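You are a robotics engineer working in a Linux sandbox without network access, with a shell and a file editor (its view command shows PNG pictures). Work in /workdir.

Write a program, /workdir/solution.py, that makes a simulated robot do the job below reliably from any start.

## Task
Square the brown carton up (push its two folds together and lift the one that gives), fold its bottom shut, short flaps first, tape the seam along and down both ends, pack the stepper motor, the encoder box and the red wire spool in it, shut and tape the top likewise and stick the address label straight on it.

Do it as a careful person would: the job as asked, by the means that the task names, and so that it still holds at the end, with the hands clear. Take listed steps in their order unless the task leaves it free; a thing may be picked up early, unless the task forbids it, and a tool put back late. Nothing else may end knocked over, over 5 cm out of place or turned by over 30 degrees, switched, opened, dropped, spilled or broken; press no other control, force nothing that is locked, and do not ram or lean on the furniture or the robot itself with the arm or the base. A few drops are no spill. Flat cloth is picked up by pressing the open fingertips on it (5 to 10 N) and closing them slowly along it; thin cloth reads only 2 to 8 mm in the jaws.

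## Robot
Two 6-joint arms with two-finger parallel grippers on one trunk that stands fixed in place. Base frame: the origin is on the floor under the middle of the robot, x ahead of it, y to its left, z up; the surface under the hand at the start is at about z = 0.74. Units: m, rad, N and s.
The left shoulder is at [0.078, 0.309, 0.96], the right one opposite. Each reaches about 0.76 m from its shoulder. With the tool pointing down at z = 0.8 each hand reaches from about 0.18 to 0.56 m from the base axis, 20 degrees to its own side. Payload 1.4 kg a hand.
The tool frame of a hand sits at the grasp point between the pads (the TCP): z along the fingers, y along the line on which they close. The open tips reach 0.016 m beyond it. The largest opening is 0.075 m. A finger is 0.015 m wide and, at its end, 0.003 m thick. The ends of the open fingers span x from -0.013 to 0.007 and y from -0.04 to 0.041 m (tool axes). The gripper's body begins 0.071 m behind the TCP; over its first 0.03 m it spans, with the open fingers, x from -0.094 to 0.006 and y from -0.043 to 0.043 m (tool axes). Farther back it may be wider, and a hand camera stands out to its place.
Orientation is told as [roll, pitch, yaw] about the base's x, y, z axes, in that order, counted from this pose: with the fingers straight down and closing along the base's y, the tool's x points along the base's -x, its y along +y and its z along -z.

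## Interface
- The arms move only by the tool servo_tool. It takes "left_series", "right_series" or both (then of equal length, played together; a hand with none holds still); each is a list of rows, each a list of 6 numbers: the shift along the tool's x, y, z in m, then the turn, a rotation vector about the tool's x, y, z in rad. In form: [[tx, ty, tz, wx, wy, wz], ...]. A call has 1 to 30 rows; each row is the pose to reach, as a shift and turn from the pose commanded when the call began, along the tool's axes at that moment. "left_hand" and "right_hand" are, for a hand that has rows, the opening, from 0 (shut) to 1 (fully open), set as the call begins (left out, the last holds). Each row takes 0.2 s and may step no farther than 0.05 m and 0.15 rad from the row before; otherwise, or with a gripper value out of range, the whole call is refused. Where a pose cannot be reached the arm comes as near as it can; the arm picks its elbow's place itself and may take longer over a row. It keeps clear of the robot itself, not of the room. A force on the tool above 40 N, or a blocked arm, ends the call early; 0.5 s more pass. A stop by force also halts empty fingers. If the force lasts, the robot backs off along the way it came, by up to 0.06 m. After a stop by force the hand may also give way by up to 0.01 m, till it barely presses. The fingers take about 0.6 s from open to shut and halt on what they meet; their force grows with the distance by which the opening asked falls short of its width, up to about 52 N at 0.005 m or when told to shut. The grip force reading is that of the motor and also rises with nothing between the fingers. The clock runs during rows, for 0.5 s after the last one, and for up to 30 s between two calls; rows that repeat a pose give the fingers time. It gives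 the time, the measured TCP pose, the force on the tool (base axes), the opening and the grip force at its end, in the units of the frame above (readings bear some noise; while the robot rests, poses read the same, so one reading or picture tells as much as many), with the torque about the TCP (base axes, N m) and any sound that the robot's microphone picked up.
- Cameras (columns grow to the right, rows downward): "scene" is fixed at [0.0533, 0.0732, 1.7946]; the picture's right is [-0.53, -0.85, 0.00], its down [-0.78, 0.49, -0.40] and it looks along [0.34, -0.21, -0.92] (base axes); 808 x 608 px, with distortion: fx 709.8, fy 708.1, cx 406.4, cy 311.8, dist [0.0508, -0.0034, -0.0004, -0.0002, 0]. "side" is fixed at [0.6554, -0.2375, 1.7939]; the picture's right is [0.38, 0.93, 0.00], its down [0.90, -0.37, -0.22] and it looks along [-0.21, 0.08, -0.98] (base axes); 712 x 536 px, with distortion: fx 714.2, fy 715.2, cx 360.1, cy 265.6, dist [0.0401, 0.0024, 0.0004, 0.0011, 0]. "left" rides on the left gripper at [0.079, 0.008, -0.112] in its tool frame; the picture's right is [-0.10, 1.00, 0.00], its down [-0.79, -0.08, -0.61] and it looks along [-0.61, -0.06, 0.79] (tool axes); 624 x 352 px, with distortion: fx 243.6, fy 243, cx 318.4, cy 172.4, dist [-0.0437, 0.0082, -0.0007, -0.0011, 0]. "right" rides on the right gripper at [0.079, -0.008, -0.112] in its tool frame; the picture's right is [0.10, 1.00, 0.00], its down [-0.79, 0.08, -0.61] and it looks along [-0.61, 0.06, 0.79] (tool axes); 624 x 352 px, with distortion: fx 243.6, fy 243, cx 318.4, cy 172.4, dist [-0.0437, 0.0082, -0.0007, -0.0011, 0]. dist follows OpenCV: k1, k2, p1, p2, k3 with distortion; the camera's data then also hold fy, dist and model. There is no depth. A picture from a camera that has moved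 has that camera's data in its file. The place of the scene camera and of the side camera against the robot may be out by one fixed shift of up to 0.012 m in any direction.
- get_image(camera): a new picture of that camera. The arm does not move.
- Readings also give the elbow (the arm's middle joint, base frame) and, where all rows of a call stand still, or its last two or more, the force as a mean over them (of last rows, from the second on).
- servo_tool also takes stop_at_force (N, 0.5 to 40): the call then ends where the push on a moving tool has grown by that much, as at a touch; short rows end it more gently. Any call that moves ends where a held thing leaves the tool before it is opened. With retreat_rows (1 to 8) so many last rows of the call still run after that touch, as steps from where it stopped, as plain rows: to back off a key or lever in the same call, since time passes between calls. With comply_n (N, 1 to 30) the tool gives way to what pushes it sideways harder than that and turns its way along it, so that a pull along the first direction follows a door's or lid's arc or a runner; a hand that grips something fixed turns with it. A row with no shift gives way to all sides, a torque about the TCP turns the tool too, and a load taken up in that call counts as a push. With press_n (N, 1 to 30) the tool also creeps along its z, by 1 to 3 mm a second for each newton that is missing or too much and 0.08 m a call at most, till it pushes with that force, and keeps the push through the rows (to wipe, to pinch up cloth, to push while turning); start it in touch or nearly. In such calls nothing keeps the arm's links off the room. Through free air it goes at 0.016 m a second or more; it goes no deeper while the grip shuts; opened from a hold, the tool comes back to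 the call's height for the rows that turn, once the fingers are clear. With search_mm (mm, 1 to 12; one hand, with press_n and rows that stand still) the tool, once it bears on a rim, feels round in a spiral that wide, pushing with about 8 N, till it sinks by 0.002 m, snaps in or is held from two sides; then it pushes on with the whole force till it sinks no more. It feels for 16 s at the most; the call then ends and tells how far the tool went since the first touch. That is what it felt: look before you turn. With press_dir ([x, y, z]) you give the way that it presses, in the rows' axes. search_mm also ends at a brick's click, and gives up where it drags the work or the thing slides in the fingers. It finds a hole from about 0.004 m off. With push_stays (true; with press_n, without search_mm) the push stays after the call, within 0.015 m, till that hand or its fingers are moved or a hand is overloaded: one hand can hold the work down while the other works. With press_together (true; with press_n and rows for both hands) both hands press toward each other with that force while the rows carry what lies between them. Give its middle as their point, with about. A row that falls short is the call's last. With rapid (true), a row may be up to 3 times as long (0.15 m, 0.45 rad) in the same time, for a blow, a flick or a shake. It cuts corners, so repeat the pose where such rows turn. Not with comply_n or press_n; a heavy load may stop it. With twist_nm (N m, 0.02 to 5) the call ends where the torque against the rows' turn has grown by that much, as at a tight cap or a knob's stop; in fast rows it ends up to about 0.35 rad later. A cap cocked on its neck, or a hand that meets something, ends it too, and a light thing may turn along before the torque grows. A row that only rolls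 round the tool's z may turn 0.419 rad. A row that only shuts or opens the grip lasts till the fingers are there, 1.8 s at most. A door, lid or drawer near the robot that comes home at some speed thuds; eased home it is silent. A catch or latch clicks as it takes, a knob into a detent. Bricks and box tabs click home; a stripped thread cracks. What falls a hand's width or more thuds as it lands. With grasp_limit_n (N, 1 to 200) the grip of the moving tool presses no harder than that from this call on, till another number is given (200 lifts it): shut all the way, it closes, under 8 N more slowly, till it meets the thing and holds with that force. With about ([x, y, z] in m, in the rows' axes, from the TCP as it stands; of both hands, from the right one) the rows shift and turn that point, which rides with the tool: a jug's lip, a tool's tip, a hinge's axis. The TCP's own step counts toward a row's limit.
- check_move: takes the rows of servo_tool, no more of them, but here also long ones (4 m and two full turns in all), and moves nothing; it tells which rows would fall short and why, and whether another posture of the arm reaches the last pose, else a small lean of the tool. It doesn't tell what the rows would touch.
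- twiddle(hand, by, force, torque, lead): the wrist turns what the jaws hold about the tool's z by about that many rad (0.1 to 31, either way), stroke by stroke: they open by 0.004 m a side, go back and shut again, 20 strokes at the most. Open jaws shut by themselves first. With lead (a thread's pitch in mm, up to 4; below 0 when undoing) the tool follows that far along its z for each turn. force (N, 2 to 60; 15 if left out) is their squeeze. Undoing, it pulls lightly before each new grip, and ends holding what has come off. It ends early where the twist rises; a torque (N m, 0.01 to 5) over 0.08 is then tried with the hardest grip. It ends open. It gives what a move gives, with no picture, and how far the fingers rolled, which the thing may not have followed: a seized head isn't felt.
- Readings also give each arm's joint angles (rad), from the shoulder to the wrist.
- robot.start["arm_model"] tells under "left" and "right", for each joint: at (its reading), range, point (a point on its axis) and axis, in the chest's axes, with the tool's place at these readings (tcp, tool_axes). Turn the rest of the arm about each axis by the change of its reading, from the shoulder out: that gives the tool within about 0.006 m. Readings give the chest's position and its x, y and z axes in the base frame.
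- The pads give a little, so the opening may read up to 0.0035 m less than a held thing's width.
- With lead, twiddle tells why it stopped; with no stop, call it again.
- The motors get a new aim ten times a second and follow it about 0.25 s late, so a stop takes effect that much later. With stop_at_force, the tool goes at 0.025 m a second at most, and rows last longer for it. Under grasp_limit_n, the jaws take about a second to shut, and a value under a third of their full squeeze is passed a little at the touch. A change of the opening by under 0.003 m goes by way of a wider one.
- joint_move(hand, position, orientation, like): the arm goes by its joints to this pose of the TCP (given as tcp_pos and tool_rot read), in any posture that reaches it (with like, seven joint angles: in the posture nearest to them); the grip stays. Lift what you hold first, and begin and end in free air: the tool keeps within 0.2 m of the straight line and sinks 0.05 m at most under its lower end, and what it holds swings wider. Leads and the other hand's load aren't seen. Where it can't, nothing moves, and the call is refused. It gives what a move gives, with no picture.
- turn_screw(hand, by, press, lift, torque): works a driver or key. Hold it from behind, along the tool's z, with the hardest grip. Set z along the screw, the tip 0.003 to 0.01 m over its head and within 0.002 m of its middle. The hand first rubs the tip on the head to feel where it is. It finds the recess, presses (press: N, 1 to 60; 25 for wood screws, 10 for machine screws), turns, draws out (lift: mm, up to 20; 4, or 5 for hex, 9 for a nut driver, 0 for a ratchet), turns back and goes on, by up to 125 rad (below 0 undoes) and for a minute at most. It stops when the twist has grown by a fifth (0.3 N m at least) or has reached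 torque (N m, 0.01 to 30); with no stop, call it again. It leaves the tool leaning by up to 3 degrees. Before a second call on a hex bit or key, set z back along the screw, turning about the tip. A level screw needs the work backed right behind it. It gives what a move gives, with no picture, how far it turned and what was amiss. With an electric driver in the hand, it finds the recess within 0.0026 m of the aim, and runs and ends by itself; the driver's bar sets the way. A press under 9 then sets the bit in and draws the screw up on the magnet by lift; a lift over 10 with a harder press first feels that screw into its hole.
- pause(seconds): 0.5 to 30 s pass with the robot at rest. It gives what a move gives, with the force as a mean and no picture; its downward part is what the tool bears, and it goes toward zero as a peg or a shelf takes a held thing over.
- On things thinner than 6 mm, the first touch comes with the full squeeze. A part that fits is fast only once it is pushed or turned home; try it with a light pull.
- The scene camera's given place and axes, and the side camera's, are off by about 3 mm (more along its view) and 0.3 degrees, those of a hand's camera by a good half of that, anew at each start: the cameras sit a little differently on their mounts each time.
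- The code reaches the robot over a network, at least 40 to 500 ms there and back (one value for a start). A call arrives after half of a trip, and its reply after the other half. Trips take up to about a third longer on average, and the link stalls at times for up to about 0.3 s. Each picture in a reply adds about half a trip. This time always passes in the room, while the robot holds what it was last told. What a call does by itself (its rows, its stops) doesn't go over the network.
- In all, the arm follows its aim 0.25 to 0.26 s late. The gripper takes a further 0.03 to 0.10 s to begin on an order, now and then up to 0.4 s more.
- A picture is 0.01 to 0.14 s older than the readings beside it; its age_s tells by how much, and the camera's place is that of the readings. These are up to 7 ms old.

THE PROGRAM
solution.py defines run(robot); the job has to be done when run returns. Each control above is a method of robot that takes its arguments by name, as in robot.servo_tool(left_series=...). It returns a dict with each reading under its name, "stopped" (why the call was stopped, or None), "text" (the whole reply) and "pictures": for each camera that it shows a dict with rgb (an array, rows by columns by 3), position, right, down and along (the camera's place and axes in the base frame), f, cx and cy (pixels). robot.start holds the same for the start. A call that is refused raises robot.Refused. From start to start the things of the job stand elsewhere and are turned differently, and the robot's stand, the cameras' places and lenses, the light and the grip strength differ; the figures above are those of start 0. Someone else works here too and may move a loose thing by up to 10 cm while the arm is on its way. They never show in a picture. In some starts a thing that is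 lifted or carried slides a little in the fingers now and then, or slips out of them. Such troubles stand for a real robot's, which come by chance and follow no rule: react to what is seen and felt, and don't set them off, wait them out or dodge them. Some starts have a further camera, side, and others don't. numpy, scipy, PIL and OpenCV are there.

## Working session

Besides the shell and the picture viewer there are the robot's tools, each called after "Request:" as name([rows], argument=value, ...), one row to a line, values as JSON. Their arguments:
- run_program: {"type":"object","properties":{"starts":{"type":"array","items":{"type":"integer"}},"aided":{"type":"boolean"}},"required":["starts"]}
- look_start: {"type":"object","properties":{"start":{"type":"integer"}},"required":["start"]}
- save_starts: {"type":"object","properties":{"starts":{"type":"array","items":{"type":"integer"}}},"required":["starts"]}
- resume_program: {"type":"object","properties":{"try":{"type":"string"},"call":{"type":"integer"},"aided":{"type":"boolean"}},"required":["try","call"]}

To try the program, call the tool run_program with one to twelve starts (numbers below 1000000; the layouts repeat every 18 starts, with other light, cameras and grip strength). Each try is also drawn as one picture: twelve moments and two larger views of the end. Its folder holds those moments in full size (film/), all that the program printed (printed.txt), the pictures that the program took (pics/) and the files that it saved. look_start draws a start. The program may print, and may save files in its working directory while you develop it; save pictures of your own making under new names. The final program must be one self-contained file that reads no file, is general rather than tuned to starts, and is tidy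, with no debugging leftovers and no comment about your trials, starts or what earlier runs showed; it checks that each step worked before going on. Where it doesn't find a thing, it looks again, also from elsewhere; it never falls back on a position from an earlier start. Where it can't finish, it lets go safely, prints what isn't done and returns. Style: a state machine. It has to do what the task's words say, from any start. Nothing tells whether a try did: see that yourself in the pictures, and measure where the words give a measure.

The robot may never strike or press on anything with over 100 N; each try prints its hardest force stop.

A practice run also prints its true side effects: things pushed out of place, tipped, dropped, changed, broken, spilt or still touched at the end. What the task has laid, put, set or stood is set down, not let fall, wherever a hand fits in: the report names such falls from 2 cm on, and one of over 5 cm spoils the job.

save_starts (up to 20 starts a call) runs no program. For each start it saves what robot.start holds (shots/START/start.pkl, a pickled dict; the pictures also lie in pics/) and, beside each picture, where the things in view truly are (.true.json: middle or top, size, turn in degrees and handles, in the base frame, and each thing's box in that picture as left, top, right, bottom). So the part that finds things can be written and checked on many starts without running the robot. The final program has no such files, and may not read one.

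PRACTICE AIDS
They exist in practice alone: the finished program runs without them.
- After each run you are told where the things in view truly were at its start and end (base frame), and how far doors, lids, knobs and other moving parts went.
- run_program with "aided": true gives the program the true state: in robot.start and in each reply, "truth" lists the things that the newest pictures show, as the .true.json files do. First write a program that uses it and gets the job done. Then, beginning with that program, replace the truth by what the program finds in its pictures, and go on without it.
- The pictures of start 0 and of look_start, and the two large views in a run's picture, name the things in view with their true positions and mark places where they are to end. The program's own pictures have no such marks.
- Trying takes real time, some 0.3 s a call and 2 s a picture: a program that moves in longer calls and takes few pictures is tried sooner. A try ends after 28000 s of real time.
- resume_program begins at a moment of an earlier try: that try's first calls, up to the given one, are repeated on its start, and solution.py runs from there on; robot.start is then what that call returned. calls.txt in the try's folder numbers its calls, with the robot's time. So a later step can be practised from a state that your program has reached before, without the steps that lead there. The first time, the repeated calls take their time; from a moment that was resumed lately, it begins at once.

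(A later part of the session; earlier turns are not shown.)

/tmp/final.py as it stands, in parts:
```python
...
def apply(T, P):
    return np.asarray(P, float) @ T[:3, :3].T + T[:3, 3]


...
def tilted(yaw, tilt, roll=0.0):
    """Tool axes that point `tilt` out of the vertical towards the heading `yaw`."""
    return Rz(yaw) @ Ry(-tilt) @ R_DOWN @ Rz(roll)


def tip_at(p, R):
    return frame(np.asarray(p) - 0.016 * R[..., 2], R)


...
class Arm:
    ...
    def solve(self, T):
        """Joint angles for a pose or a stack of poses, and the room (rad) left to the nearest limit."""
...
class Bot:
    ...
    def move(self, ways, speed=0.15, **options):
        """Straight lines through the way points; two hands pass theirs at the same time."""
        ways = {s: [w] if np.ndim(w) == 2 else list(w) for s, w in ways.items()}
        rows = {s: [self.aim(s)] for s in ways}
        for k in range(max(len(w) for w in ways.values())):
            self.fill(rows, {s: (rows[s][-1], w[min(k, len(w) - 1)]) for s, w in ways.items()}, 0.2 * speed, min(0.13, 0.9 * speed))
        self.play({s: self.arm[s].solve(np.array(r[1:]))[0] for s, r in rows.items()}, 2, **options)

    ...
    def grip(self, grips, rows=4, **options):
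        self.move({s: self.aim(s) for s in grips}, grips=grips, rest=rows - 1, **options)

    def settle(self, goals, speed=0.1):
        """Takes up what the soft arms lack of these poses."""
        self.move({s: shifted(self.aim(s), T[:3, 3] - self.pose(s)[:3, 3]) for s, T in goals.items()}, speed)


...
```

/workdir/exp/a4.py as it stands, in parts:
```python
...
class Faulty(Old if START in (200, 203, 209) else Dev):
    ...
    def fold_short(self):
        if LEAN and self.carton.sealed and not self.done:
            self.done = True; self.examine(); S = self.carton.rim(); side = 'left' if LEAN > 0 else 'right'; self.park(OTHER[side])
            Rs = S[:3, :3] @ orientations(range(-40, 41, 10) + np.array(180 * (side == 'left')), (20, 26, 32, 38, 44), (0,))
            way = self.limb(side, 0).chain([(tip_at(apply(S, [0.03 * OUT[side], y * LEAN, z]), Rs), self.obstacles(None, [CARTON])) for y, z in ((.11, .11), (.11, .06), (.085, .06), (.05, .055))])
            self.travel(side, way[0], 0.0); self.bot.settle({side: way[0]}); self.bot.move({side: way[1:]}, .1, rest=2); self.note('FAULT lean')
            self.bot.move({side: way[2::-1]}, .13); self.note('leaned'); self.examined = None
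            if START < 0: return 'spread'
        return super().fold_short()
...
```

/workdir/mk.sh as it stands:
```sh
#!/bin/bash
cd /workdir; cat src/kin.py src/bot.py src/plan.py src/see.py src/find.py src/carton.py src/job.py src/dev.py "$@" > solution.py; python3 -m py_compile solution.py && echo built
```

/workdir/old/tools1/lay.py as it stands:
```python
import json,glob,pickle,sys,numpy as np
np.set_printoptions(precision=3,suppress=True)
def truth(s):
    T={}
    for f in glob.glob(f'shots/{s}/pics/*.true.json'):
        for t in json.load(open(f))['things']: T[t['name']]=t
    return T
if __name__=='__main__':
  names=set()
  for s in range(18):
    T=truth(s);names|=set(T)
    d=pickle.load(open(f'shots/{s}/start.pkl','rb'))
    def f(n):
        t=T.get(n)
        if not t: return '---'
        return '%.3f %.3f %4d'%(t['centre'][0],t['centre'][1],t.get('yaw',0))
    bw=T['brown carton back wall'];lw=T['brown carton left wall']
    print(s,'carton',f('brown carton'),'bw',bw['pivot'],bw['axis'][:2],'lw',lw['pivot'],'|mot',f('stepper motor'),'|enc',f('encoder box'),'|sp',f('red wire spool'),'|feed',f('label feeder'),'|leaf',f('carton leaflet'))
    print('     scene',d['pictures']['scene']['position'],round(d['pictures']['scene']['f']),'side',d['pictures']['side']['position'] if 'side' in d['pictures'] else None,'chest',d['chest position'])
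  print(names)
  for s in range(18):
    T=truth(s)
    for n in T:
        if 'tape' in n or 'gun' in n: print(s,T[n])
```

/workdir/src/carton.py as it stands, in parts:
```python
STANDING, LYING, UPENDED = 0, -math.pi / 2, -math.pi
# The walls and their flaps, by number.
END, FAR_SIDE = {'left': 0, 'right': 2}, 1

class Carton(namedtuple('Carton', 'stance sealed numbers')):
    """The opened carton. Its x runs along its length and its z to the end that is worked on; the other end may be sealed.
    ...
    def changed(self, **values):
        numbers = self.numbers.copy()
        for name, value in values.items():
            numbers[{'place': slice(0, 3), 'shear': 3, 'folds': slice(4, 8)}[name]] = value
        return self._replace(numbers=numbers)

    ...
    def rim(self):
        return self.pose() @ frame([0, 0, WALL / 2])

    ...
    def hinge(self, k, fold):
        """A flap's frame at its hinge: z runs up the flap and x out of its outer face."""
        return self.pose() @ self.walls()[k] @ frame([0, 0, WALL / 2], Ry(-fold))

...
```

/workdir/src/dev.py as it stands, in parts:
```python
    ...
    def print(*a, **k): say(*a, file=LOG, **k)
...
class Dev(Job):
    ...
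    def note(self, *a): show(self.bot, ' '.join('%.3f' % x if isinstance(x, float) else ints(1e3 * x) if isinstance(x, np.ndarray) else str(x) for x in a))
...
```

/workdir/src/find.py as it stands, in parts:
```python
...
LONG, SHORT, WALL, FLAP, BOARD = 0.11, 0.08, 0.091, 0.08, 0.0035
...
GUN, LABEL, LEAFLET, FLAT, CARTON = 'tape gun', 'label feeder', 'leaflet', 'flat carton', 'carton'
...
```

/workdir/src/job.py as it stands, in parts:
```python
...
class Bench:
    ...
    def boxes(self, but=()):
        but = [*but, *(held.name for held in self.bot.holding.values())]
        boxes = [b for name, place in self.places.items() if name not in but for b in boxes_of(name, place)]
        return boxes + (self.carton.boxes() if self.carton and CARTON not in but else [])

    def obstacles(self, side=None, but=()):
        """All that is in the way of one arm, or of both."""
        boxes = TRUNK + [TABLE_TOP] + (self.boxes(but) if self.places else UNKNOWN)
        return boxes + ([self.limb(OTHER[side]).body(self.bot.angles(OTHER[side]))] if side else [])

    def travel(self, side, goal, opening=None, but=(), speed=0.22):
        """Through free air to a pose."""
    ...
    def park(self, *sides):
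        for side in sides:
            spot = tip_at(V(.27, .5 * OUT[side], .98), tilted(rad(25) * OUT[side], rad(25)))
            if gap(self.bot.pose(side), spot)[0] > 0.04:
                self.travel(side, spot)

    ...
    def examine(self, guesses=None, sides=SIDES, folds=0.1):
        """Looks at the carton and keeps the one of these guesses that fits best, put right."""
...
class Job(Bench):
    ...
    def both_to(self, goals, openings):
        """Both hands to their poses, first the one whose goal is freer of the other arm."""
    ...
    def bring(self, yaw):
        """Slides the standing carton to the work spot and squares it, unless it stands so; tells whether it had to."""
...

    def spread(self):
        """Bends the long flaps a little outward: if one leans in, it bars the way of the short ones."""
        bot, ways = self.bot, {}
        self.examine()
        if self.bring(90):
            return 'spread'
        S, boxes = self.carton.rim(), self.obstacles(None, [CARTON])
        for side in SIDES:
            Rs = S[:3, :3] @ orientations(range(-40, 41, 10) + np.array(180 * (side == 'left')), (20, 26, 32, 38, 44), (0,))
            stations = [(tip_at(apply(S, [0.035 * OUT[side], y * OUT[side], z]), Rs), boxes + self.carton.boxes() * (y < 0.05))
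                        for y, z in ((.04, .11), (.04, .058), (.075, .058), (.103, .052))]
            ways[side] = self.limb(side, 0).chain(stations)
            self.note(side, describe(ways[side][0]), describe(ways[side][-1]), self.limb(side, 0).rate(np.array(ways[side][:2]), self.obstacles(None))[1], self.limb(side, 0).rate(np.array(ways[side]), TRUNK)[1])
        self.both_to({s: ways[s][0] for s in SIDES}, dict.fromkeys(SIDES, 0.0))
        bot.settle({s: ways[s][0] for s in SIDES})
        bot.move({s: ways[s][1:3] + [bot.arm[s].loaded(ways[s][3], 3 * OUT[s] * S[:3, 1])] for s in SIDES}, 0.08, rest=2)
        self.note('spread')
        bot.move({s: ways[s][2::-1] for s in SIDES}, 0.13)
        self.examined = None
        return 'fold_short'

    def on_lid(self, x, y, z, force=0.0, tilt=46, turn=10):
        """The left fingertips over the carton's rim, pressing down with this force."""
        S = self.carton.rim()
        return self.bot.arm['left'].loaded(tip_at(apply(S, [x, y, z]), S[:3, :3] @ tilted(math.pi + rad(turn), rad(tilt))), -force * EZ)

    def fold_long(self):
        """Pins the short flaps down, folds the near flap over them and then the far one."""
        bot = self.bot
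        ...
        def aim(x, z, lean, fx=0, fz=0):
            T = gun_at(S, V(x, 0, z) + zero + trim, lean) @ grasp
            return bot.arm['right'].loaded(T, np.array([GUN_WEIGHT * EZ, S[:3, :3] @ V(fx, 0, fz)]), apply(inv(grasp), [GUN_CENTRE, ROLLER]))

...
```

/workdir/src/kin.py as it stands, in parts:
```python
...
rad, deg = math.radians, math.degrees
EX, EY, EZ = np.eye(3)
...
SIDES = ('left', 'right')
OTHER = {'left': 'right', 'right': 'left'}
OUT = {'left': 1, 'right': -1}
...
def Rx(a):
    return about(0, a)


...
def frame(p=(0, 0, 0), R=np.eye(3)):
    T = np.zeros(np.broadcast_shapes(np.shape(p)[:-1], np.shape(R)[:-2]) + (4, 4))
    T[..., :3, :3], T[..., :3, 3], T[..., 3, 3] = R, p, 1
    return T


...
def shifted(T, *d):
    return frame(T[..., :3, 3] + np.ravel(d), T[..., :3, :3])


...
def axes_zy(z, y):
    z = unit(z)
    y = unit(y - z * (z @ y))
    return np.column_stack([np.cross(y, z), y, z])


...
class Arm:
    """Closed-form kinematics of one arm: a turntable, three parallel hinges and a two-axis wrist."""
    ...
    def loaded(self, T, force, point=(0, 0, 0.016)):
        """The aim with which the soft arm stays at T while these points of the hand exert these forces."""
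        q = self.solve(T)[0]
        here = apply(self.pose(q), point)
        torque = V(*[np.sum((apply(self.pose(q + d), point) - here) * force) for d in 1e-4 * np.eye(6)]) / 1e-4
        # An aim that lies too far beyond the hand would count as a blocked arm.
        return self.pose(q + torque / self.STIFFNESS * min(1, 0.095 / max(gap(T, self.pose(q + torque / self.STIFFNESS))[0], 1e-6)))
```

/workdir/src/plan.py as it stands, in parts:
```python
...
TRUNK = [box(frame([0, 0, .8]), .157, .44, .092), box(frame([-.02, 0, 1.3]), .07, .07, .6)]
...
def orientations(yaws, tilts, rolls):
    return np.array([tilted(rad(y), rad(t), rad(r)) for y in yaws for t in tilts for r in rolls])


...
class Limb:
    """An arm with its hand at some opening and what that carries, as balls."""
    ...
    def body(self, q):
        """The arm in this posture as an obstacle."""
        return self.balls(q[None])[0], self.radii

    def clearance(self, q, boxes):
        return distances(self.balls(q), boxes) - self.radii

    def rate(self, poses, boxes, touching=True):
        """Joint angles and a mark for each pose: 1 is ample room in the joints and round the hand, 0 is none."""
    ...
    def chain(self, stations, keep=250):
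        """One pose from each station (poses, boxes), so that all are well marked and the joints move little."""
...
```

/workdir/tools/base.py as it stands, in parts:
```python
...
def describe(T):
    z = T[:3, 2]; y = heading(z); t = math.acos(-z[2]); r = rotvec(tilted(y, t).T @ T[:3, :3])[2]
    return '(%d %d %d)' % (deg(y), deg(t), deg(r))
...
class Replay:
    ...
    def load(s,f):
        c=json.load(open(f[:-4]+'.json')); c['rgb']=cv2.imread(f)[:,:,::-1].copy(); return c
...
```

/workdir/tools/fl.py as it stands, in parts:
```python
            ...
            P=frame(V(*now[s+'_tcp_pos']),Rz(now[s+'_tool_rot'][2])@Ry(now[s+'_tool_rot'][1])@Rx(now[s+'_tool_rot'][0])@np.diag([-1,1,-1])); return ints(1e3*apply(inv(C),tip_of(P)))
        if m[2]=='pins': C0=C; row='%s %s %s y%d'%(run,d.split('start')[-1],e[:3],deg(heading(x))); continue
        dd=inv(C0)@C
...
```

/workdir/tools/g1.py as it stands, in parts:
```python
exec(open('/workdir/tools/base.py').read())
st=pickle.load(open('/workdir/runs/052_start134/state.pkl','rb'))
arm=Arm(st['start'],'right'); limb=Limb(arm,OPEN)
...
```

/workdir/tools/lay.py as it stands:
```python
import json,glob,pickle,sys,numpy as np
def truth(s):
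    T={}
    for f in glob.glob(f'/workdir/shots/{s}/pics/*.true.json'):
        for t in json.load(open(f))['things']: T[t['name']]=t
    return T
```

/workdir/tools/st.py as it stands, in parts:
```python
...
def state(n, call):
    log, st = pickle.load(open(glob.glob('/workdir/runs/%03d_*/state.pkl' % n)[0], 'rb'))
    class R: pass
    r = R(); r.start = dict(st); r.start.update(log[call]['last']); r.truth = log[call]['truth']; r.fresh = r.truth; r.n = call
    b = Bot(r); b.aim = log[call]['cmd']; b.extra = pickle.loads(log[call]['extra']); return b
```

```bash
cd /workdir && cat tools/simx.py | cut -c1-240; for n in 8 12; do (python3 tools/sim.py $n > /tmp/sim$n.txt 2>&1 &) ; done; sleep 170; for n in 8 12; do grep -A3 "spread$" /tmp/sim$n.txt | cut -c1-400; tail -4 /tmp/sim$n.txt | cut -c1-300; done
```

```text
PERT=V(*map(float,os.environ.get('PERT','0,0,0').split(',')))*[.001,.001,rad(1)]
def _ex(s,guesses=None,sides=SIDES,**k):
    if guesses: s.carton=guesses[0] if len(guesses)<4 and guesses is not s.doubts and not(len(guesses)==3 and s.state=='fold_long') else s.carton
    if getattr(s,'carried',0): s.carton=s.carton.changed(place=s.carton.numbers[:3]+PERT); s.carried=0
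    for side in sides: s.look(side, s.carton.pose()[:3,3], (.36,.4), 45, -OUT[side]*rad(60))
Dev.examine=_ex
_carry=Dev.carry
def _c(s,*a): s.carried=1; return _carry(s,*a)
Dev.carry=_c
Dev.roller_note=lambda s,*a:None
Dev.label_note=lambda s,*a:None
_take=Dev.take
def _t(s,side,name,*a): Sim.W=WIDTH[name]; return _take(s,side,name,*a)
Dev.take=_t
Dev.stance_seen=lambda s:s.carton.stance
Dev.seam_taped=lambda s:True
Dev.check_label=lambda s:'tidy'
Bot.listen=lambda s:'rip'*5
without=lambda v,p:v
Eyes.fit=lambda s,v,m,*a:Fit(m[0].guess,1,0,0,0,0)
Dev.accept=lambda s,n,f:0.0
find_items=lambda e,v,areas:{n:Fit(0,0,0,0,0,0) for n in areas}
search=lambda *a:(V(0,0,0),0)
_pin=iter([40,52,40]*9)
Dev.pinch=lambda s:next(_pin)
if os.environ.get('TB'):
    _T=Trouble.__init__
    def _ti(s,*a): _T(s,*a); print('[TB',' '.join('%s:%d'%(f.name,f.lineno) for f in traceback.extract_stack()[-7:-1]),']')
    Trouble.__init__=_ti
    _sh=Dev.shift
    def _s2(s,name,goals,least=-1.):
        e={side:s.endings(side,name,goals) for side in SIDES}
        print('[shift',name[:5],s.places[name],'least %.2f'%least,{k:(round(s.choose_grasp(k,name,s.places[name],e[k],s.obstacles(None,[name])).mark,2),round(e[k][1].max(),2)) for k in SIDES},']'); return _sh(s,name,goals,least)
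    Dev.shift=_s2
  left (-75 59 0) 0.70;  right (64 59 0) 0.70;== #83 t=200 spread
  left (-80 44 0) (-80 25 0);  right (50 32 0) (50 38 0);== #90 t=213 fold_short
  left (-75 59 0) 0.70;  right (64 59 0) 0.70;== #100 t=236 spread
  left (-80 44 0) (-80 25 0);  right (50 32 0) (50 38 0);== #107 t=249 fold_short
  left (-75 59 0) 0.70;  right (64 59 0) 0.70;== #117 t=272 spread
  left (-80 44 0) (-80 25 0);  right (50 32 0) (50 38 0);== #124 t=285 fold_short
  left (-75 59 0) 0.70;  right (64 59 0) 0.70;== #134 t=308 spread
  left (-80 44 0) (-80 25 0);  right (50 32 0) (50 38 0);== #141 t=321 fold_short
  left (-75 59 0) 0.70;  right (64 59 0) 0.70;== #151 t=344 spread
  left (-80 44 0) (-80 25 0);  right (50 32 0) (50 38 0);== #158 t=357 fold_short
  left (-75 59 0) 0.70;  right (64 59 0) 0.70;== #168 t=380 spread
  left (-80 44 0) (-80 25 0);  right (50 32 0) (50 38 0);== #175 t=393 fold_short
  left (-75 59 0) 0.70;  right (64 59 0) 0.70;== #185 t=416 spread
  left (-80 44 0) (-80 25 0);  right (50 32 0) (50 38 0);== #192 t=429 fold_short
  left (-75 59 0) 0.70;  right (64 59 0) 0.70;== #202 t=452 spread
  left (-80 44 0) (-80 25 0);  right (50 32 0) (50 38 0);== #209 t=465 fold_short
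Not done: the step "fold short", and all that follows it.
== #212 t=474 None
Not done: the step "fold short", and all that follows it.
== #212 t=474 None
== #212 t=474 end
real 58 s, sim 474
  left (-75 59 0) 0.70;  right (64 59 0) 0.70;== #77 t=179 spread
  left (-90 44 0) (-90 25 0);  right (50 32 0) (50 38 0);== #84 t=192 fold_short
  left (-75 59 0) 0.70;  right (64 59 0) 0.70;== #94 t=215 spread
  left (-90 44 0) (-90 25 0);  right (50 32 0) (50 38 0);== #101 t=228 fold_short
  left (-75 59 0) 0.70;  right (64 59 0) 0.70;== #111 t=251 spread
  left (-90 44 0) (-90 25 0);  right (50 32 0) (50 38 0);== #118 t=264 fold_short
  left (-75 59 0) 0.70;  right (64 59 0) 0.70;== #128 t=287 spread
  left (-90 44 0) (-90 25 0);  right (50 32 0) (50 38 0);== #135 t=300 fold_short
  left (-75 59 0) 0.70;  right (64 59 0) 0.70;== #145 t=323 spread
  left (-90 44 0) (-90 25 0);  right (50 32 0) (50 38 0);== #152 t=336 fold_short
  left (-75 59 0) 0.70;  right (64 59 0) 0.70;== #162 t=359 spread
  left (-90 44 0) (-90 25 0);  right (50 32 0) (50 38 0);== #169 t=372 fold_short
  left (-75 59 0) 0.70;  right (64 59 0) 0.70;== #179 t=395 spread
  left (-90 44 0) (-90 25 0);  right (50 32 0) (50 38 0);== #186 t=408 fold_short
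  left (-75 59 0) 0.70;  right (64 59 0) 0.70;== #196 t=431 spread
  left (-90 44 0) (-90 25 0);  right (50 32 0) (50 38 0);== #203 t=444 fold_short
Not done: the step "fold short", and all that follows it.
== #206 t=453 None
Not done: the step "fold short", and all that follows it.
== #206 t=453 None
== #206 t=453 end
real 63 s, sim 453
```

```bash
cd /workdir && sed -i "s/if guesses: s.carton=guesses\[0\] if len(guesses)<4 and/if guesses: s.carton=guesses[0] if s.state=='fold_short' or len(guesses)<4 and/" tools/simx.py && sed -n 42,68p src/plan.py && cat > tools/g2.py <<'E'
exec(open('/workdir/tools/base.py').read())
st=pickle.load(open('/workdir/runs/052_start134/state.pkl','rb'))
arms={s:Arm(st['start'],s) for s in SIDES}
for place in ((.47,-.13),(.33,-.15),(.43,-.25)):
  C=Carton(STANDING,True,np.r_[place,rad(90),0,np.radians([-20,0,-20,0])]); S=C.rim()
  for X,Y,tl in ((.035,.04,(20,26,32,38,44)),(.05,.05,(32,38,44)),(.05,.05,(38,44,50)),(.06,.05,(32,38,44)),(.06,.05,(38,44))):
    W={};row=[]
    for side in SIDES:
        limb=Limb(arms[side],0); Rs=S[:3,:3]@orientations(range(-40,41,10)+np.array(180*(side=='left')),tl,(0,))
        W[side]=np.array(limb.chain([(tip_at(apply(S,[X*OUT[side],y*OUT[side],z]),Rs),TRUNK+(C if y<.06 else C.changed(folds=np.radians([-20,-25,-20,-25]))).boxes()) for y,z in ((Y,.11),(Y,.058),(.075,.058),(.103,.052))]))
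        row.append('%s %s %s'%(describe(W[side][0]),describe(W[side][-1]),np.round(limb.rate(W[side],TRUNK+C.changed(folds=np.radians([-20,-25,-20,-25])).boxes())[1],2)))
    q={s:arms[s].solve(W[s])[0] for s in SIDES}
    ap=[Limb(arms['left'],0).clearance(q['left'][k:k+1],[Limb(arms['right'],0).body(q['right'][k])]).min() for k in range(4)]
    print(place,X,Y,*row,np.round(ap,3))
E
python3 tools/g2.py
```

```text
class Limb:
    """An arm with its hand at some opening and what that carries, as balls."""

    def __init__(self, arm, opening=0.0, load=NO_LOAD):
        self.arm = arm
        self.local = np.r_[HAND[:, :3] + np.outer(HAND[:, 4] * opening, EY), load[:, :3]]
        self.radii = np.r_[HAND[:, 3], load[:, 3], LINK_RADII]
        # The farther a ball lies from the fingertips, the more room it should keep.
        self.room = np.full(len(self.radii), 0.02)
        self.room[:len(HAND)] = np.clip(0.25 * np.hypot(HAND[:, 0], HAND[:, 2] - .016) - 0.002, 0.003, 0.02)
        self.tips = np.r_[HAND[:, 2] > -.01, np.ones(len(load)), 0 * LINK_RADII] > 0

    def balls(self, q):
        poses, (_, _, hinge, wrist) = self.arm.pose(q), self.arm.joints(q)
        hand = np.einsum('nij,mj->nmi', poses[:, :3, :3], self.local) + poses[:, None, :3, 3]
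        out = np.stack([np.cos(q[:, 0]), np.sin(q[:, 0]), 0 * q[:, 0]], -1)
        motor, fore = (out * np.sin(a)[:, None] + EZ * np.cos(a)[:, None] for a in (q[:, 1:4].sum(1) - math.pi / 2, q[:, 1] + q[:, 2]))
        links = [wrist + .03 * motor, wrist + .06 * motor] + [hinge - d * fore for d in (0, .06, .12, .18, .24)]
        return np.concatenate([hand, np.stack(links, 1)], 1)

    def body(self, q):
        """The arm in this posture as an obstacle."""
        return self.balls(q[None])[0], self.radii

    def clearance(self, q, boxes):
        return distances(self.balls(q), boxes) - self.radii

(0.47, -0.13) 0.035 0.04 (-80 38 0) (-80 19 0) [1. 1. 1. 1.] (50 25 0) (50 32 0) [1. 1. 1. 1.] [0.02  0.013 0.058 0.062]
(0.47, -0.13) 0.05 0.05 (-100 44 0) (-110 32 0) [1. 1. 1. 1.] (59 38 0) (60 44 0) [1.   1.   1.   0.97] [0.055 0.044 0.082 0.12 ]
(0.47, -0.13) 0.05 0.05 (-100 50 0) (-110 38 0) [1. 1. 1. 1.] (60 44 0) (60 44 0) [1.   1.   1.   0.97] [0.072 0.055 0.086 0.125]
(0.47, -0.13) 0.06 0.05 (-100 44 0) (-110 32 0) [1. 1. 1. 1.] (59 38 0) (60 44 0) [1. 1. 1. 1.] [0.072 0.058 0.092 0.132]
(0.47, -0.13) 0.06 0.05 (-90 44 0) (-110 38 0) [1. 1. 1. 1.] (60 44 0) (60 44 0) [1. 1. 1. 1.] [0.085 0.066 0.097 0.139]
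(0.33, -0.15) 0.035 0.04 (-50 32 0) (-50 25 0) [1. 1. 1. 1.] (50 25 0) (50 25 0) [1. 1. 1. 1.] [0.016 0.007 0.061 0.095]
(0.33, -0.15) 0.05 0.05 (-100 38 0) (-110 32 0) [1. 1. 1. 1.] (50 38 0) (50 32 0) [1. 1. 1. 1.] [0.048 0.043 0.083 0.111]
(0.33, -0.15) 0.05 0.05 (-100 44 0) (-110 38 0) [1. 1. 1. 1.] (60 44 0) (59 38 0) [1. 1. 1. 1.] [0.061 0.047 0.086 0.132]
(0.33, -0.15) 0.06 0.05 (-100 38 0) (-110 32 0) [1. 1. 1. 1.] (50 38 0) (50 32 0) [1. 1. 1. 1.] [0.063 0.054 0.094 0.128]
(0.33, -0.15) 0.06 0.05 (-100 44 0) (-110 38 0) [1. 1. 1. 1.] (50 44 0) (50 38 0) [1. 1. 1. 1.] [0.077 0.063 0.099 0.144]
(0.43, -0.25) 0.035 0.04 (-80 44 0) (-110 44 0) [1.   1.   1.   0.87] (50 25 0) (50 32 0) [1. 1. 1. 1.] [0.027 0.028 0.079 0.107]
(0.43, -0.25) 0.05 0.05 (-90 44 0) (-110 38 0) [1. 1. 1. 1.] (59 38 0) (60 44 0) [1.   1.   1.   0.97] [0.06  0.045 0.086 0.131]
(0.43, -0.25) 0.05 0.05 (-100 50 0) (-110 38 0) [1. 1. 1. 1.] (60 44 0) (60 44 0) [1.   1.   1.   0.97] [0.072 0.055 0.086 0.131]
(0.43, -0.25) 0.06 0.05 (-90 44 0) (-110 38 0) [1. 1. 1. 1.] (50 38 0) (50 38 0) [1. 1. 1. 1.] [0.076 0.063 0.101 0.138]
(0.43, -0.25) 0.06 0.05 (-90 44 0) (-110 38 0) [1. 1. 1. 1.] (50 44 0) (50 38 0) [1. 1. 1. 1.] [0.082 0.066 0.099 0.138]
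```

```bash
cd /workdir && python3 - <<'E'
p='src/job.py'; s=open(p).read()
a=s.index('    def spread(self):'); b=s.index('    def on_lid(self')
s=s[:a]+'''    def spread(self):
        """Bends both long flaps a little outward between the jaws: if one leans in, it bars the way of the short ones."""
        bot = self.bot
        grips = np.array([frame([BOARD / 2, y, FLAP - 0.014], axes_zy(Rx(rad(tilt)) @ -EZ, face * EX))
                          for y in (-.05, -.025, 0, .025, .05) for tilt in range(-56, 57, 8) for face in (1, -1)])
        for k in (FAR_SIDE, NEAR_SIDE):
            self.examine()
            ways = np.array([self.carton.hinge(k, rad(fold)) @ shifted(grips, 0, 0, up) for fold, up in ((0, .05), (0, 0), (-14, 0), (-28, 0), (-8, 0), (-8, .05))])
            boxes = self.obstacles(None, [CARTON]) + [b for n, b in enumerate(self.carton.boxes()) if n != 3 * k + 1]
            marks = {s: self.limb(s, 0.05).rate(ways, boxes, False)[1].reshape(len(ways), -1).min(0) - 2 * abs(grips[:, 1, 3]) for s in SIDES}
            side = max(SIDES, key=lambda s: marks[s].max())
            way = ways[:, marks[side].argmax()]
            self.note(side, describe(way[0]), describe(way[3]), marks[side].max())
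            self.park(OTHER[side])
            self.travel(side, way[0], 0.05)
            bot.settle({side: way[0]})
            bot.move({side: shifted(bot.aim(side), 0, 0, -0.05)}, 0.1)
            bot.grip({side: 0.005}, 4)
            self.note('forked')
            bot.move({side: [bot.arm[side].loaded(T, -3 * EZ) for T in way[2:4]]}, 0.1, rest=2)
            self.note('spread')
            bot.move({side: way[4]}, 0.1)
            bot.grip({side: 0.05}, 3)
            bot.move({side: way[5]})
            self.examined = None
        return 'fold_short'

'''+s[b:]
open(p,'w').write(s)
p='src/carton.py'; s=open(p).read()
s=s.replace("END, FAR_SIDE = {'left': 0, 'right': 2}, 1","END, FAR_SIDE, NEAR_SIDE = {'left': 0, 'right': 2}, 1, 3"); open(p,'w').write(s)
E
grep -n "def shifted" -A5 src/kin.py; ./mk.sh exp/a4.py;  for n in 8 12; do (python3 tools/sim.py $n > /tmp/sim$n.txt 2>&1 &) ; done; sleep 150; for n in 8 12; do grep -A2 "spread$" /tmp/sim$n.txt | cut -c1-400; tail -4 /tmp/sim$n.txt | cut -c1-300; done
```

```text
80:def shifted(T, *d):
81-    return frame(T[..., :3, 3] + np.ravel(d), T[..., :3, :3])
82-
83-
84-def heading(v):
85-    return math.atan2(v[1], v[0])
built
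== #410 t=944 tidy
== #412 t=950 None
== #412 t=950 end
real 106 s, sim 950
== #415 t=955 tidy
== #417 t=960 None
== #417 t=960 end
real 114 s, sim 960
```

```bash
cd /workdir && sed -i "s/if START < 0: return 'spread'/if 'SIM' in globals(): return 'spread'/" exp/a4.py && ./mk.sh exp/a4.py;  for n in 8 12; do (python3 tools/sim.py $n > /tmp/sim$n.txt 2>&1 &) ; done; sleep 130; for n in 8 12; do grep -A2 "spread$" /tmp/sim$n.txt | cut -c1-400; grep -o "CLAMP [^;]*" /tmp/sim$n.txt;  tail -2 /tmp/sim$n.txt | cut -c1-300; done
```

```text
built
== #278 t=628 spread
  right (90 56 180) (107 60 -147) -3.72;CLAMP spread:1871 0.20;   left (-90 39 0) (-60 47 39) 1.00;== #300 t=677 fold_short
  left (-75 59 0) 0.70;  right (74 59 0) 0.70;== #310 t=700 fold_long
CLAMP spread:1871 0.20
== #434 t=997 end
real 80 s, sim 997
== #273 t=620 spread
  right (90 56 180) (107 60 -147) -1.01;CLAMP spread:1871 0.20;   left (-90 31 0) (-53 41 45) 1.00;== #295 t=669 fold_short
  left (-75 59 0) 0.70;  right (64 59 0) 0.70;== #305 t=692 fold_long
CLAMP spread:1871 0.20
== #439 t=1008 end
real 88 s, sim 1008
```

```bash
cd /workdir && cat > tools/g2.py <<'E'
exec(open('/workdir/tools/base.py').read())
st=pickle.load(open('/workdir/runs/052_start134/state.pkl','rb'))
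arms={s:Arm(st['start'],s) for s in SIDES}
opts=[(y,tilt,face) for y in (-.075,-.05, -.025, 0, .025, .05,.075) for tilt in range(-80, 81, 8) for face in (1, -1)]
grips = np.array([frame([BOARD / 2, y, FLAP - 0.014], axes_zy(Rx(rad(tilt)) @ -EZ, face * EX)) for y,tilt,face in opts])
for place in ((.52,-.13),(.43,-.15),(.45,-.25)):
  C=Carton(STANDING,True,np.r_[place,rad(90),0,np.radians([-15,0,-15,0])]); k=1
  ways = np.array([C.hinge(k, rad(fold)) @ shifted(grips, 0, 0, up) for fold, up in ((0, .05), (0, 0), (-14, 0), (-28, 0), (-8, 0), (-8, .05))])
  boxes=TRUNK+[b for n, b in enumerate(C.boxes()) if n != 3 * k + 1]
  for s in SIDES:
    for B in (boxes,TRUNK):
      q,m=Limb(arms[s],.05).rate(ways,B,False); m=m.reshape(6,-1); i=m.min(0).argmax(); print(place,s,opts[i],m[:,i].round(2),np.degrees(q.reshape(6,-1,6)[3,i]).round())
E
python3 tools/g2.py
```

```text
(0.52, -0.13) left (0, -80, -1) [-2.44 -2.44 -3.15 -3.3  -2.84 -2.83] [-25.  90.  25.  -0.  68. 175.]
(0.52, -0.13) left (0, -80, -1) [-2.44 -2.44 -3.15 -3.3  -2.84 -2.83] [-25.  90.  25.  -0.  68. 175.]
(0.52, -0.13) right (0.075, 80, 1) [-0.58 -0.58 -0.83 -1.7  -0.73 -0.71] [  7.  85.  25.  53. -81. 135.]
(0.52, -0.13) right (0.075, 80, 1) [-0.58 -0.58 -0.83 -1.7  -0.73 -0.71] [  7.  85.  25.  53. -81. 135.]
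(0.43, -0.15) left (0.075, -72, 1) [1.   0.19 0.4  0.32 0.34 1.  ] [-24.  73.  33.  32.  68.  16.]
(0.43, -0.15) left (0.025, -80, 1) [1. 1. 1. 1. 1. 1.] [-28.  71.  48.  -7.  66.  -8.]
(0.43, -0.15) right (0.075, 64, 1) [0.71 0.43 0.39 0.35 0.41 0.72] [  6.  73.  42.  81. -66. 104.]
(0.43, -0.15) right (0.05, 72, 1) [0.95 0.95 0.9  0.63 0.92 0.92] [  3.  71.  50.  77. -73. 100.]
(0.45, -0.25) left (0.075, -80, 1) [ 1.   -0.1   0.07 -2.33  0.02  0.44] [-31.  82.  25.   2.  63. -11.]
(0.45, -0.25) left (0.075, -80, 1) [ 1.    1.    0.41 -2.33  1.    0.44] [-31.  82.  25.   2.  63. -11.]
(0.45, -0.25) right (0.075, 80, 1) [-0.22 -0.79 -1.06 -2.23 -0.76 -1.05] [ -5.  88.  25. 115. -77.  69.]
(0.45, -0.25) right (0.075, 80, 1) [-0.22  0.16 -1.06 -2.23 -0.47 -1.05] [ -5.  88.  25. 115. -77.  69.]
```

```bash
cd /workdir && python3 - <<'E'
p='src/job.py'; s=open(p).read()
a=s.index('    def spread(self):'); b=s.index('    def on_lid(self')
s=s[:a]+'''    def spread(self):
        """Bends the long flaps a little outward: if one leans in, it bars the way of the short ones.

        The left jaws fork the near flap, which also holds the carton while the right fingertips push the far one."""
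        bot = self.bot
        self.examine()
        if self.bring(90):
            return 'spread'
        S, boxes = self.carton.rim(), self.obstacles(None, [CARTON])
        grip = frame([BOARD / 2, -0.04, FLAP - 0.014], tilted(math.pi / 2, rad(42)))
        fork = [shifted(self.carton.hinge(NEAR_SIDE, rad(fold)) @ grip, 0, 0, up) for fold, up in ((0, .05), (0, 0), (-26, 0), (-8, 0), (-8, .05))]
        boxes += [self.limb('left', 0.05).body(bot.arm['left'].solve(fork[1])[0])]
        Rs = S[:3, :3] @ orientations(range(-60, -9, 10), (36, 42, 48), (0,))
        push = self.limb('right', 0).chain([(tip_at(apply(S, [-0.05, -y, z]), Rs), boxes + self.carton.boxes() * (y < 0.05))
                                            for y, z in ((.045, .11), (.045, .058), (.1, .054))])
        self.note('spread', describe(push[0]), describe(push[-1]), str(self.limb('right', 0).rate(np.array(push), boxes)[1].round(2)), str(self.limb('left', .05).rate(np.array(fork), self.obstacles(None))[1].round(2)), str(self.limb('right', 0).clearance(bot.arm['right'].solve(np.array(push))[0], boxes[-1:]).min(1).round(3)))
        self.both_to({'left': fork[0], 'right': push[0]}, {'left': 0.05, 'right': 0.0})
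        bot.settle({'left': fork[0], 'right': push[0]})
        bot.move({s: shifted(bot.aim(s), 0, 0, -0.05) for s in SIDES}, 0.1)
        bot.grip({'left': 0.005}, 4)
        self.note('forked')
        bot.move({'left': bot.arm['left'].loaded(fork[2], -3 * EZ), 'right': bot.arm['right'].loaded(push[2], -3 * S[:3, 1])}, 0.06, rest=2)
        self.note('spread')
        bot.move({'left': fork[3], 'right': push[1]}, 0.1)
        bot.grip({'left': 0.05}, 3)
        bot.move({'left': fork[4], 'right': push[0]})
        self.examined = None
        return 'fold_short'

'''+s[b:]
open(p,'w').write(s)
E
./mk.sh exp/a4.py;  for n in 8 12; do (python3 tools/sim.py $n > /tmp/sim$n.txt 2>&1 &) ; done; sleep 100; for n in 8 12; do grep -A1 "spread$" /tmp/sim$n.txt | cut -c1-400; grep -o "CLAMP [^;]*" /tmp/sim$n.txt;  tail -2 /tmp/sim$n.txt | cut -c1-300; done
```

```text
built
== #278 t=628 spread
  spread (40 42 0) (40 42 0) [1. 1. 1.] [1.   0.92 0.28 1.   1.  ] [0.058 0.056 0.097];== #289 t=649 fold_short
== #423 t=968 end
real 94 s, sim 968
```

```bash
cd /workdir && sleep 15; grep -A1 "spread$" /tmp/sim12.txt | cut -c1-300; sed -i 's/grip = frame(\[BOARD \/ 2, -0.04, FLAP - 0.014\], tilted(math.pi \/ 2, rad(42)))/grip = frame([BOARD \/ 2, -0.055, FLAP - 0.014], tilted(math.pi \/ 2, rad(42)))/; s/orientations(range(-60, -9, 10), (36, 42, 48), (0,))/orientations(range(-60, -9, 10), (42, 48), (0,))/; s/tip_at(apply(S, \[-0.05, -y, z\]), Rs)/tip_at(apply(S, [-0.06, -y, z]), Rs)/' src/job.py; ./mk.sh exp/a4.py;  for n in 8 12; do (python3 tools/sim.py $n > /tmp/sim$n.txt 2>&1 &) ; done; sleep 105; for n in 8 12; do grep -A1 "spread$" /tmp/sim$n.txt | cut -c1-400; grep -o "CLAMP [^;]*" /tmp/sim$n.txt;  tail -1 /tmp/sim$n.txt | cut -c1-300; done
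```

```text
== #273 t=620 spread
  spread (40 42 0) (40 42 0) [1. 1. 1.] [1.   0.92 0.28 1.   1.  ] [0.058 0.056 0.097];== #284 t=640 fold_short
built
```

```bash
cd /workdir && sleep 20; for n in 8 12; do grep -A1 "spread$" /tmp/sim$n.txt | cut -c1-400; grep -o "CLAMP [^;]*" /tmp/sim$n.txt;  tail -1 /tmp/sim$n.txt | cut -c1-300; done
```

```text
== #278 t=628 spread
  spread (50 48 0) (50 48 0) [1. 1. 1.] [1.   1.   0.28 1.   1.  ] [0.089 0.075 0.117];== #289 t=649 fold_short
real 121 s, sim 969
```

Request:
run_program(starts=[200,203,209,212,213,206,202,204,207,210,214,216], aided=true)

```text
start 200: the program ran to its end; ended at 598 s after 298 calls; force stops 1, the hardest at 40 N; side effects: none; picture: runs/054_start200/film.png
truly, at the start (base frame, m): brown carton middle [0.335, -0.204, 0.742], turned -84.0 degrees; stepper motor middle [0.481, 0.156, 0.77], turned -58.0 degrees; brown carton inside top [0.296, -0.208, 0.823], turned -84.0 degrees; encoder box middle [0.371, 0.098, 0.762], turned -42.0 degrees; red wire spool middle [0.31, -0.034, 0.759], turned -121.0 degrees; address label middle [0.55, 0.029, 0.815], turned -95.0 degrees; brown carton left wall middle [0.332, -0.174, 0.748], turned to 2.0 degrees (shut 90.0, open 0.0); brown carton left bottom flap middle [0.25, -0.183, 0.748], turned to 0.0 degrees (shut 90.0, open 0.0); brown carton front bottom flap middle [0.249, -0.213, 0.742], turned to 0.0 degrees (shut 90.0, open 0.0); brown carton left top flap middle [0.414, -0.165, 0.748], turned to 0.0 degrees (shut 90.0, open 0.0); brown carton front top flap middle [0.421, -0.194, 0.742], turned to 0.0 degrees (shut 90.0, open 0.0); brown carton back wall middle [0.353, -0.363, 0.751], turned to 178.0 degrees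 (shut 90.0, open 0.0); brown carton back bottom flap middle [0.267, -0.372, 0.751], turned to 0.0 degrees (shut 90.0, open 0.0); brown carton back top flap middle [0.439, -0.353, 0.751], turned to 0.0 degrees (shut 90.0, open 0.0); brown carton right wall middle [0.356, -0.393, 0.745], turned to 2.0 degrees (shut 90.0, open 0.0); brown carton right bottom flap middle [0.274, -0.402, 0.745], turned to -0.0 degrees (shut 90.0, open 0.0)
truly, at the end (base frame, m): brown carton middle [0.349, -0.16, 0.866], turned -90.0 degrees; stepper motor middle [0.481, 0.156, 0.77], turned -58.0 degrees; brown carton inside top [0.43, -0.159, 0.906], turned -90.0 degrees; encoder box middle [0.358, 0.163, 0.762], turned -60.0 degrees; red wire spool middle [0.275, 0.161, 0.759], turned -57.0 degrees; address label middle [0.55, 0.029, 0.815], turned -95.0 degrees; brown carton right wall middle [0.431, -0.268, 0.866], turned to 91.7 degrees (shut 90.0, open 0.0); red tape gun middle [0.444, -0.561, 0.769], turned 10.0 degrees; brown carton right bottom flap middle [0.43, -0.228, 0.913], turned to 83.6 degrees (shut 90.0, open 0.0); brown carton front bottom flap middle [0.35, -0.16, 0.953], turned to 1.2 degrees (shut 90.0, open 0.0); brown carton right top flap middle [0.431, -0.269, 0.784], turned to -0.0 degrees (shut 90.0, open 0.0); brown carton front top flap middle [0.35, -0.16, 0.78], turned to 1.2 degrees (shut 90.0, open 0.0); brown carton back bottom flap middle [0.511, -0.154, 0.953], turned to 1.1 degrees (shut 90.0, open 0.0); brown carton back wall middle [0.512, -0.154, 0.866], turned to 88.3 degrees (shut 90.0, open 0.0); brown carton left bottom flap middle [0.431, -0.085, 0.916], turned to 79.2 degrees (shut 90.0, open 0.0)
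truly, parts that move: brown carton left wall turns from 90 (shut) to 0 (open) degrees: 2 at the start, 2 to 135 on the way, 91.7 at the end; brown carton left bottom flap turns from 90 (shut) to 0 (open) degrees: 0 at the start, 0 to 135.8 on the way, 79.2 at the end; brown carton front bottom flap turns from 90 (shut) to 0 (open) degrees: 0 at the start, -14.6 to 6.9 on the way, 1.2 at the end; brown carton left top flap turns from 90 (shut) to 0 (open) degrees: 0 at the start, 0 to 1.4 on the way, 1.3 at the end; brown carton front top flap turns from 90 (shut) to 0 (open) degrees: 0 at the start, -1.3 to 2.3 on the way, 1.2 at the end; brown carton back wall turns from 90 (shut) to 0 (open) degrees: 178 at the start, 45 to 178 on the way, 88.3 at the end; brown carton back bottom flap turns from 90 (shut) to 0 (open) degrees: 0 at the start, -7.4 to 4.2 on the way, 1.1 at the end; brown carton back top flap turns from 90 (shut) to 0 (open) degrees: 0 at the start, 0 to 1.6 on the way, 1 at the end

start 203: the program ran to its end; ended at 1586 s after 652 calls; force stops 0; side effects: none; picture: runs/054_start203/film.png
truly, at the start (base frame, m): brown carton middle [0.48, -0.173, 0.742], turned -96.0 degrees; stepper motor middle [0.556, 0.174, 0.77], turned -166.0 degrees; brown carton inside top [0.441, -0.169, 0.823], turned -96.0 degrees; encoder box middle [0.445, 0.126, 0.762], turned -138.0 degrees; red wire spool middle [0.588, 0.006, 0.759], turned -85.0 degrees; address label middle [0.7, 0.055, 0.815], turned -89.0 degrees; brown carton front bottom flap middle [0.394, -0.164, 0.742], turned to 0.0 degrees (shut 90.0, open 0.0); brown carton back bottom flap middle [0.377, -0.323, 0.751], turned to 0.0 degrees (shut 90.0, open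 0.0); brown carton left bottom flap middle [0.401, -0.134, 0.748], turned to 0.0 degrees (shut 90.0, open 0.0); brown carton back wall middle [0.463, -0.332, 0.751], turned to 178.0 degrees (shut 90.0, open 0.0); brown carton left wall middle [0.483, -0.143, 0.748], turned to 2.0 degrees (shut 90.0, open 0.0); brown carton left top flap middle [0.565, -0.152, 0.748], turned to 0.0 degrees (shut 90.0, open 0.0); brown carton front top flap middle [0.566, -0.183, 0.742], turned to 0.0 degrees (shut 90.0, open 0.0); brown carton back top flap middle [0.548, -0.342, 0.751], turned to 0.0 degrees (shut 90.0, open 0.0)
truly, at the end (base frame, m): brown carton middle [0.522, -0.128, 0.787], turned -84.0 degrees; stepper motor middle [0.442, -0.064, 0.768], turned 97.0 degrees; brown carton inside top [0.441, -0.138, 0.748], turned -84.0 degrees; encoder box middle [0.46, -0.201, 0.77], turned 116.0 degrees; red wire spool middle [0.441, -0.121, 0.765], turned -14.0 degrees; address label middle [0.7, 0.055, 0.815], turned -89.0 degrees; brown carton right top flap middle [0.449, -0.212, 0.844], turned to 68.3 degrees (shut 90.0, open 0.0); brown carton right wall middle [0.453, -0.249, 0.787], turned to 89.4 degrees (shut 90.0, open 0.0); brown carton back top flap middle [0.353, -0.149, 0.873], turned to -9.3 degrees (shut 90.0, open 0.0); red tape gun middle [0.556, -0.567, 0.769], turned 25.0 degrees; brown carton back wall middle [0.36, -0.148, 0.787], turned to 90.6 degrees (shut 90.0, open 0.0); brown carton right bottom flap middle [0.449, -0.209, 0.745], turned to 89.7 degrees (shut 90.0, open 0.0); brown carton back bottom flap middle [0.4, -0.143, 0.742], turned to 90.0 degrees (shut 90.0, open 0.0)
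truly, parts that move: brown carton front bottom flap turns from 90 (shut) to 0 (open) degrees: 0 at the start, -13.2 to 90.3 on the way, 90 at the end; brown carton back bottom flap turns from 90 (shut) to 0 (open) degrees: 0 at the start, -7.1 to 90.3 on the way, 90 at the end; brown carton left bottom flap turns from 90 (shut) to 0 (open) degrees: 0 at the start, 0 to 132.3 on the way, 89.7 at the end; brown carton back wall turns from 90 (shut) to 0 (open) degrees: 178 at the start, 45 to 178 on the way, 90.6 at the end; brown carton left wall turns from 90 (shut) to 0 (open) degrees: 2 at the start, 2 to 135 on the way, 89.4 at the end; brown carton left top flap turns from 90 (shut) to 0 (open) degrees: 0 at the start, -74.1 to 110.3 on the way, 63.9 at the end; brown carton front top flap turns from 90 (shut) to 0 (open) degrees: 0 at the start, -13.1 to 11.6 on the way, -1.4 at the end; brown carton back top flap turns from 90 (shut) to 0 (open) degrees: 0 at the start, -24 to 18.2 on the way, -9.3 at the end

start 209: the program ran to its end; ended at 1267 s after 540 calls; force stops 0; side effects: none; picture: runs/054_start209/film.png
truly, at the start (base frame, m): brown carton middle [0.315, -0.195, 0.742], turned 0.0 degrees; stepper motor middle [0.415, -0.026, 0.77], turned 58.0 degrees; brown carton inside top [0.315, -0.235, 0.823], turned 0.0 degrees; encoder box middle [0.273, 0.139, 0.762], turned -104.0 degrees; red wire spool middle [0.32, 0.009, 0.759], turned -23.0 degrees; address label middle [0.483, 0.118, 0.815], turned -77.0 degrees; brown carton left bottom flap middle [0.284, -0.277, 0.748], turned to 0.0 degrees (shut 90.0, open 0.0); brown carton left wall middle [0.285, -0.195, 0.748], turned to 2.0 degrees (shut 90.0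, open 0.0); brown carton front bottom flap middle [0.314, -0.282, 0.742], turned to 0.1 degrees (shut 90.0, open 0.0); brown carton left top flap middle [0.286, -0.113, 0.748], turned to 0.0 degrees (shut 90.0, open 0.0); brown carton front top flap middle [0.316, -0.109, 0.742], turned to 0.0 degrees (shut 90.0, open 0.0); brown carton back bottom flap middle [0.474, -0.283, 0.751], turned to 0.0 degrees (shut 90.0, open 0.0); brown carton back wall middle [0.475, -0.197, 0.751], turned to 178.0 degrees (shut 90.0, open 0.0); brown carton right bottom flap middle [0.504, -0.279, 0.745], turned to 0.0 degrees (shut 90.0, open 0.0); brown carton back top flap middle [0.476, -0.11, 0.751], turned to 0.0 degrees (shut 90.0, open 0.0); brown carton right top flap middle [0.506, -0.114, 0.745], turned to 0.3 degrees (shut 90.0, open 0.0)
truly, at the end (base frame, m): brown carton middle [0.456, -0.115, 0.787], turned -61.0 degrees; stepper motor middle [0.336, -0.09, 0.777], turned 118.0 degrees; brown carton inside top [0.384, -0.155, 0.748], turned -61.0 degrees; encoder box middle [0.412, -0.218, 0.77], turned -51.0 degrees; red wire spool middle [0.381, -0.149, 0.764], turned 5.0 degrees; address label middle [0.408, -0.117, 0.835], turned -152.0 degrees; red tape gun middle [0.403, -0.568, 0.769], turned 10.0 degrees; brown carton right top flap middle [0.418, -0.22, 0.829], turned to 89.9 degrees (shut 90.0, open 0.0); brown carton right wall middle [0.439, -0.255, 0.787], turned to 88.0 degrees (shut 90.0, open 0.0); brown carton back wall middle [0.315, -0.199, 0.787], turned to 92.0 degrees (shut 90.0, open 0.0); brown carton back top flap middle [0.35, -0.179, 0.833], turned to 89.9 degrees (shut 90.0, open 0.0); brown carton back bottom flap middle [0.35, -0.179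, 0.742], turned to 90.0 degrees (shut 90.0, open 0.0); brown carton front top flap middle [0.42, -0.135, 0.833], turned to 90.2 degrees (shut 90.0, open 0.0); brown carton left top flap middle [0.352, -0.094, 0.829], turned to 89.9 degrees (shut 90.0, open 0.0)
truly, parts that move: brown carton left bottom flap turns from 90 (shut) to 0 (open) degrees: 0 at the start, 0 to 133.3 on the way, 89.7 at the end; brown carton left wall turns from 90 (shut) to 0 (open) degrees: 2 at the start, 2 to 135 on the way, 88 at the end; brown carton front bottom flap turns from 90 (shut) to 0 (open) degrees: 0.1 at the start, -12.6 to 90.3 on the way, 90 at the end; brown carton left top flap turns from 90 (shut) to 0 (open) degrees: 0 at the start, -74.6 to 118.6 on the way, 89.9 at the end; brown carton front top flap turns from 90 (shut) to 0 (open) degrees: 0 at the start, -2.8 to 90.3 on the way, 90.2 at the end; brown carton back bottom flap turns from 90 (shut) to 0 (open) degrees: 0 at the start, -6.5 to 90.3 on the way, 90 at the end; brown carton back wall turns from 90 (shut) to 0 (open) degrees: 178 at the start, 45 to 178 on the way, 92 at the end; brown carton right bottom flap turns from 90 (shut) to 0 (open) degrees: 0 at the start, -0.1 to 143.1 on the way, 89.7 at the end

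start 212: the program ran to its end; ended at 1129 s after 488 calls; force stops 0; side effects: none; picture: runs/054_start212/film.png
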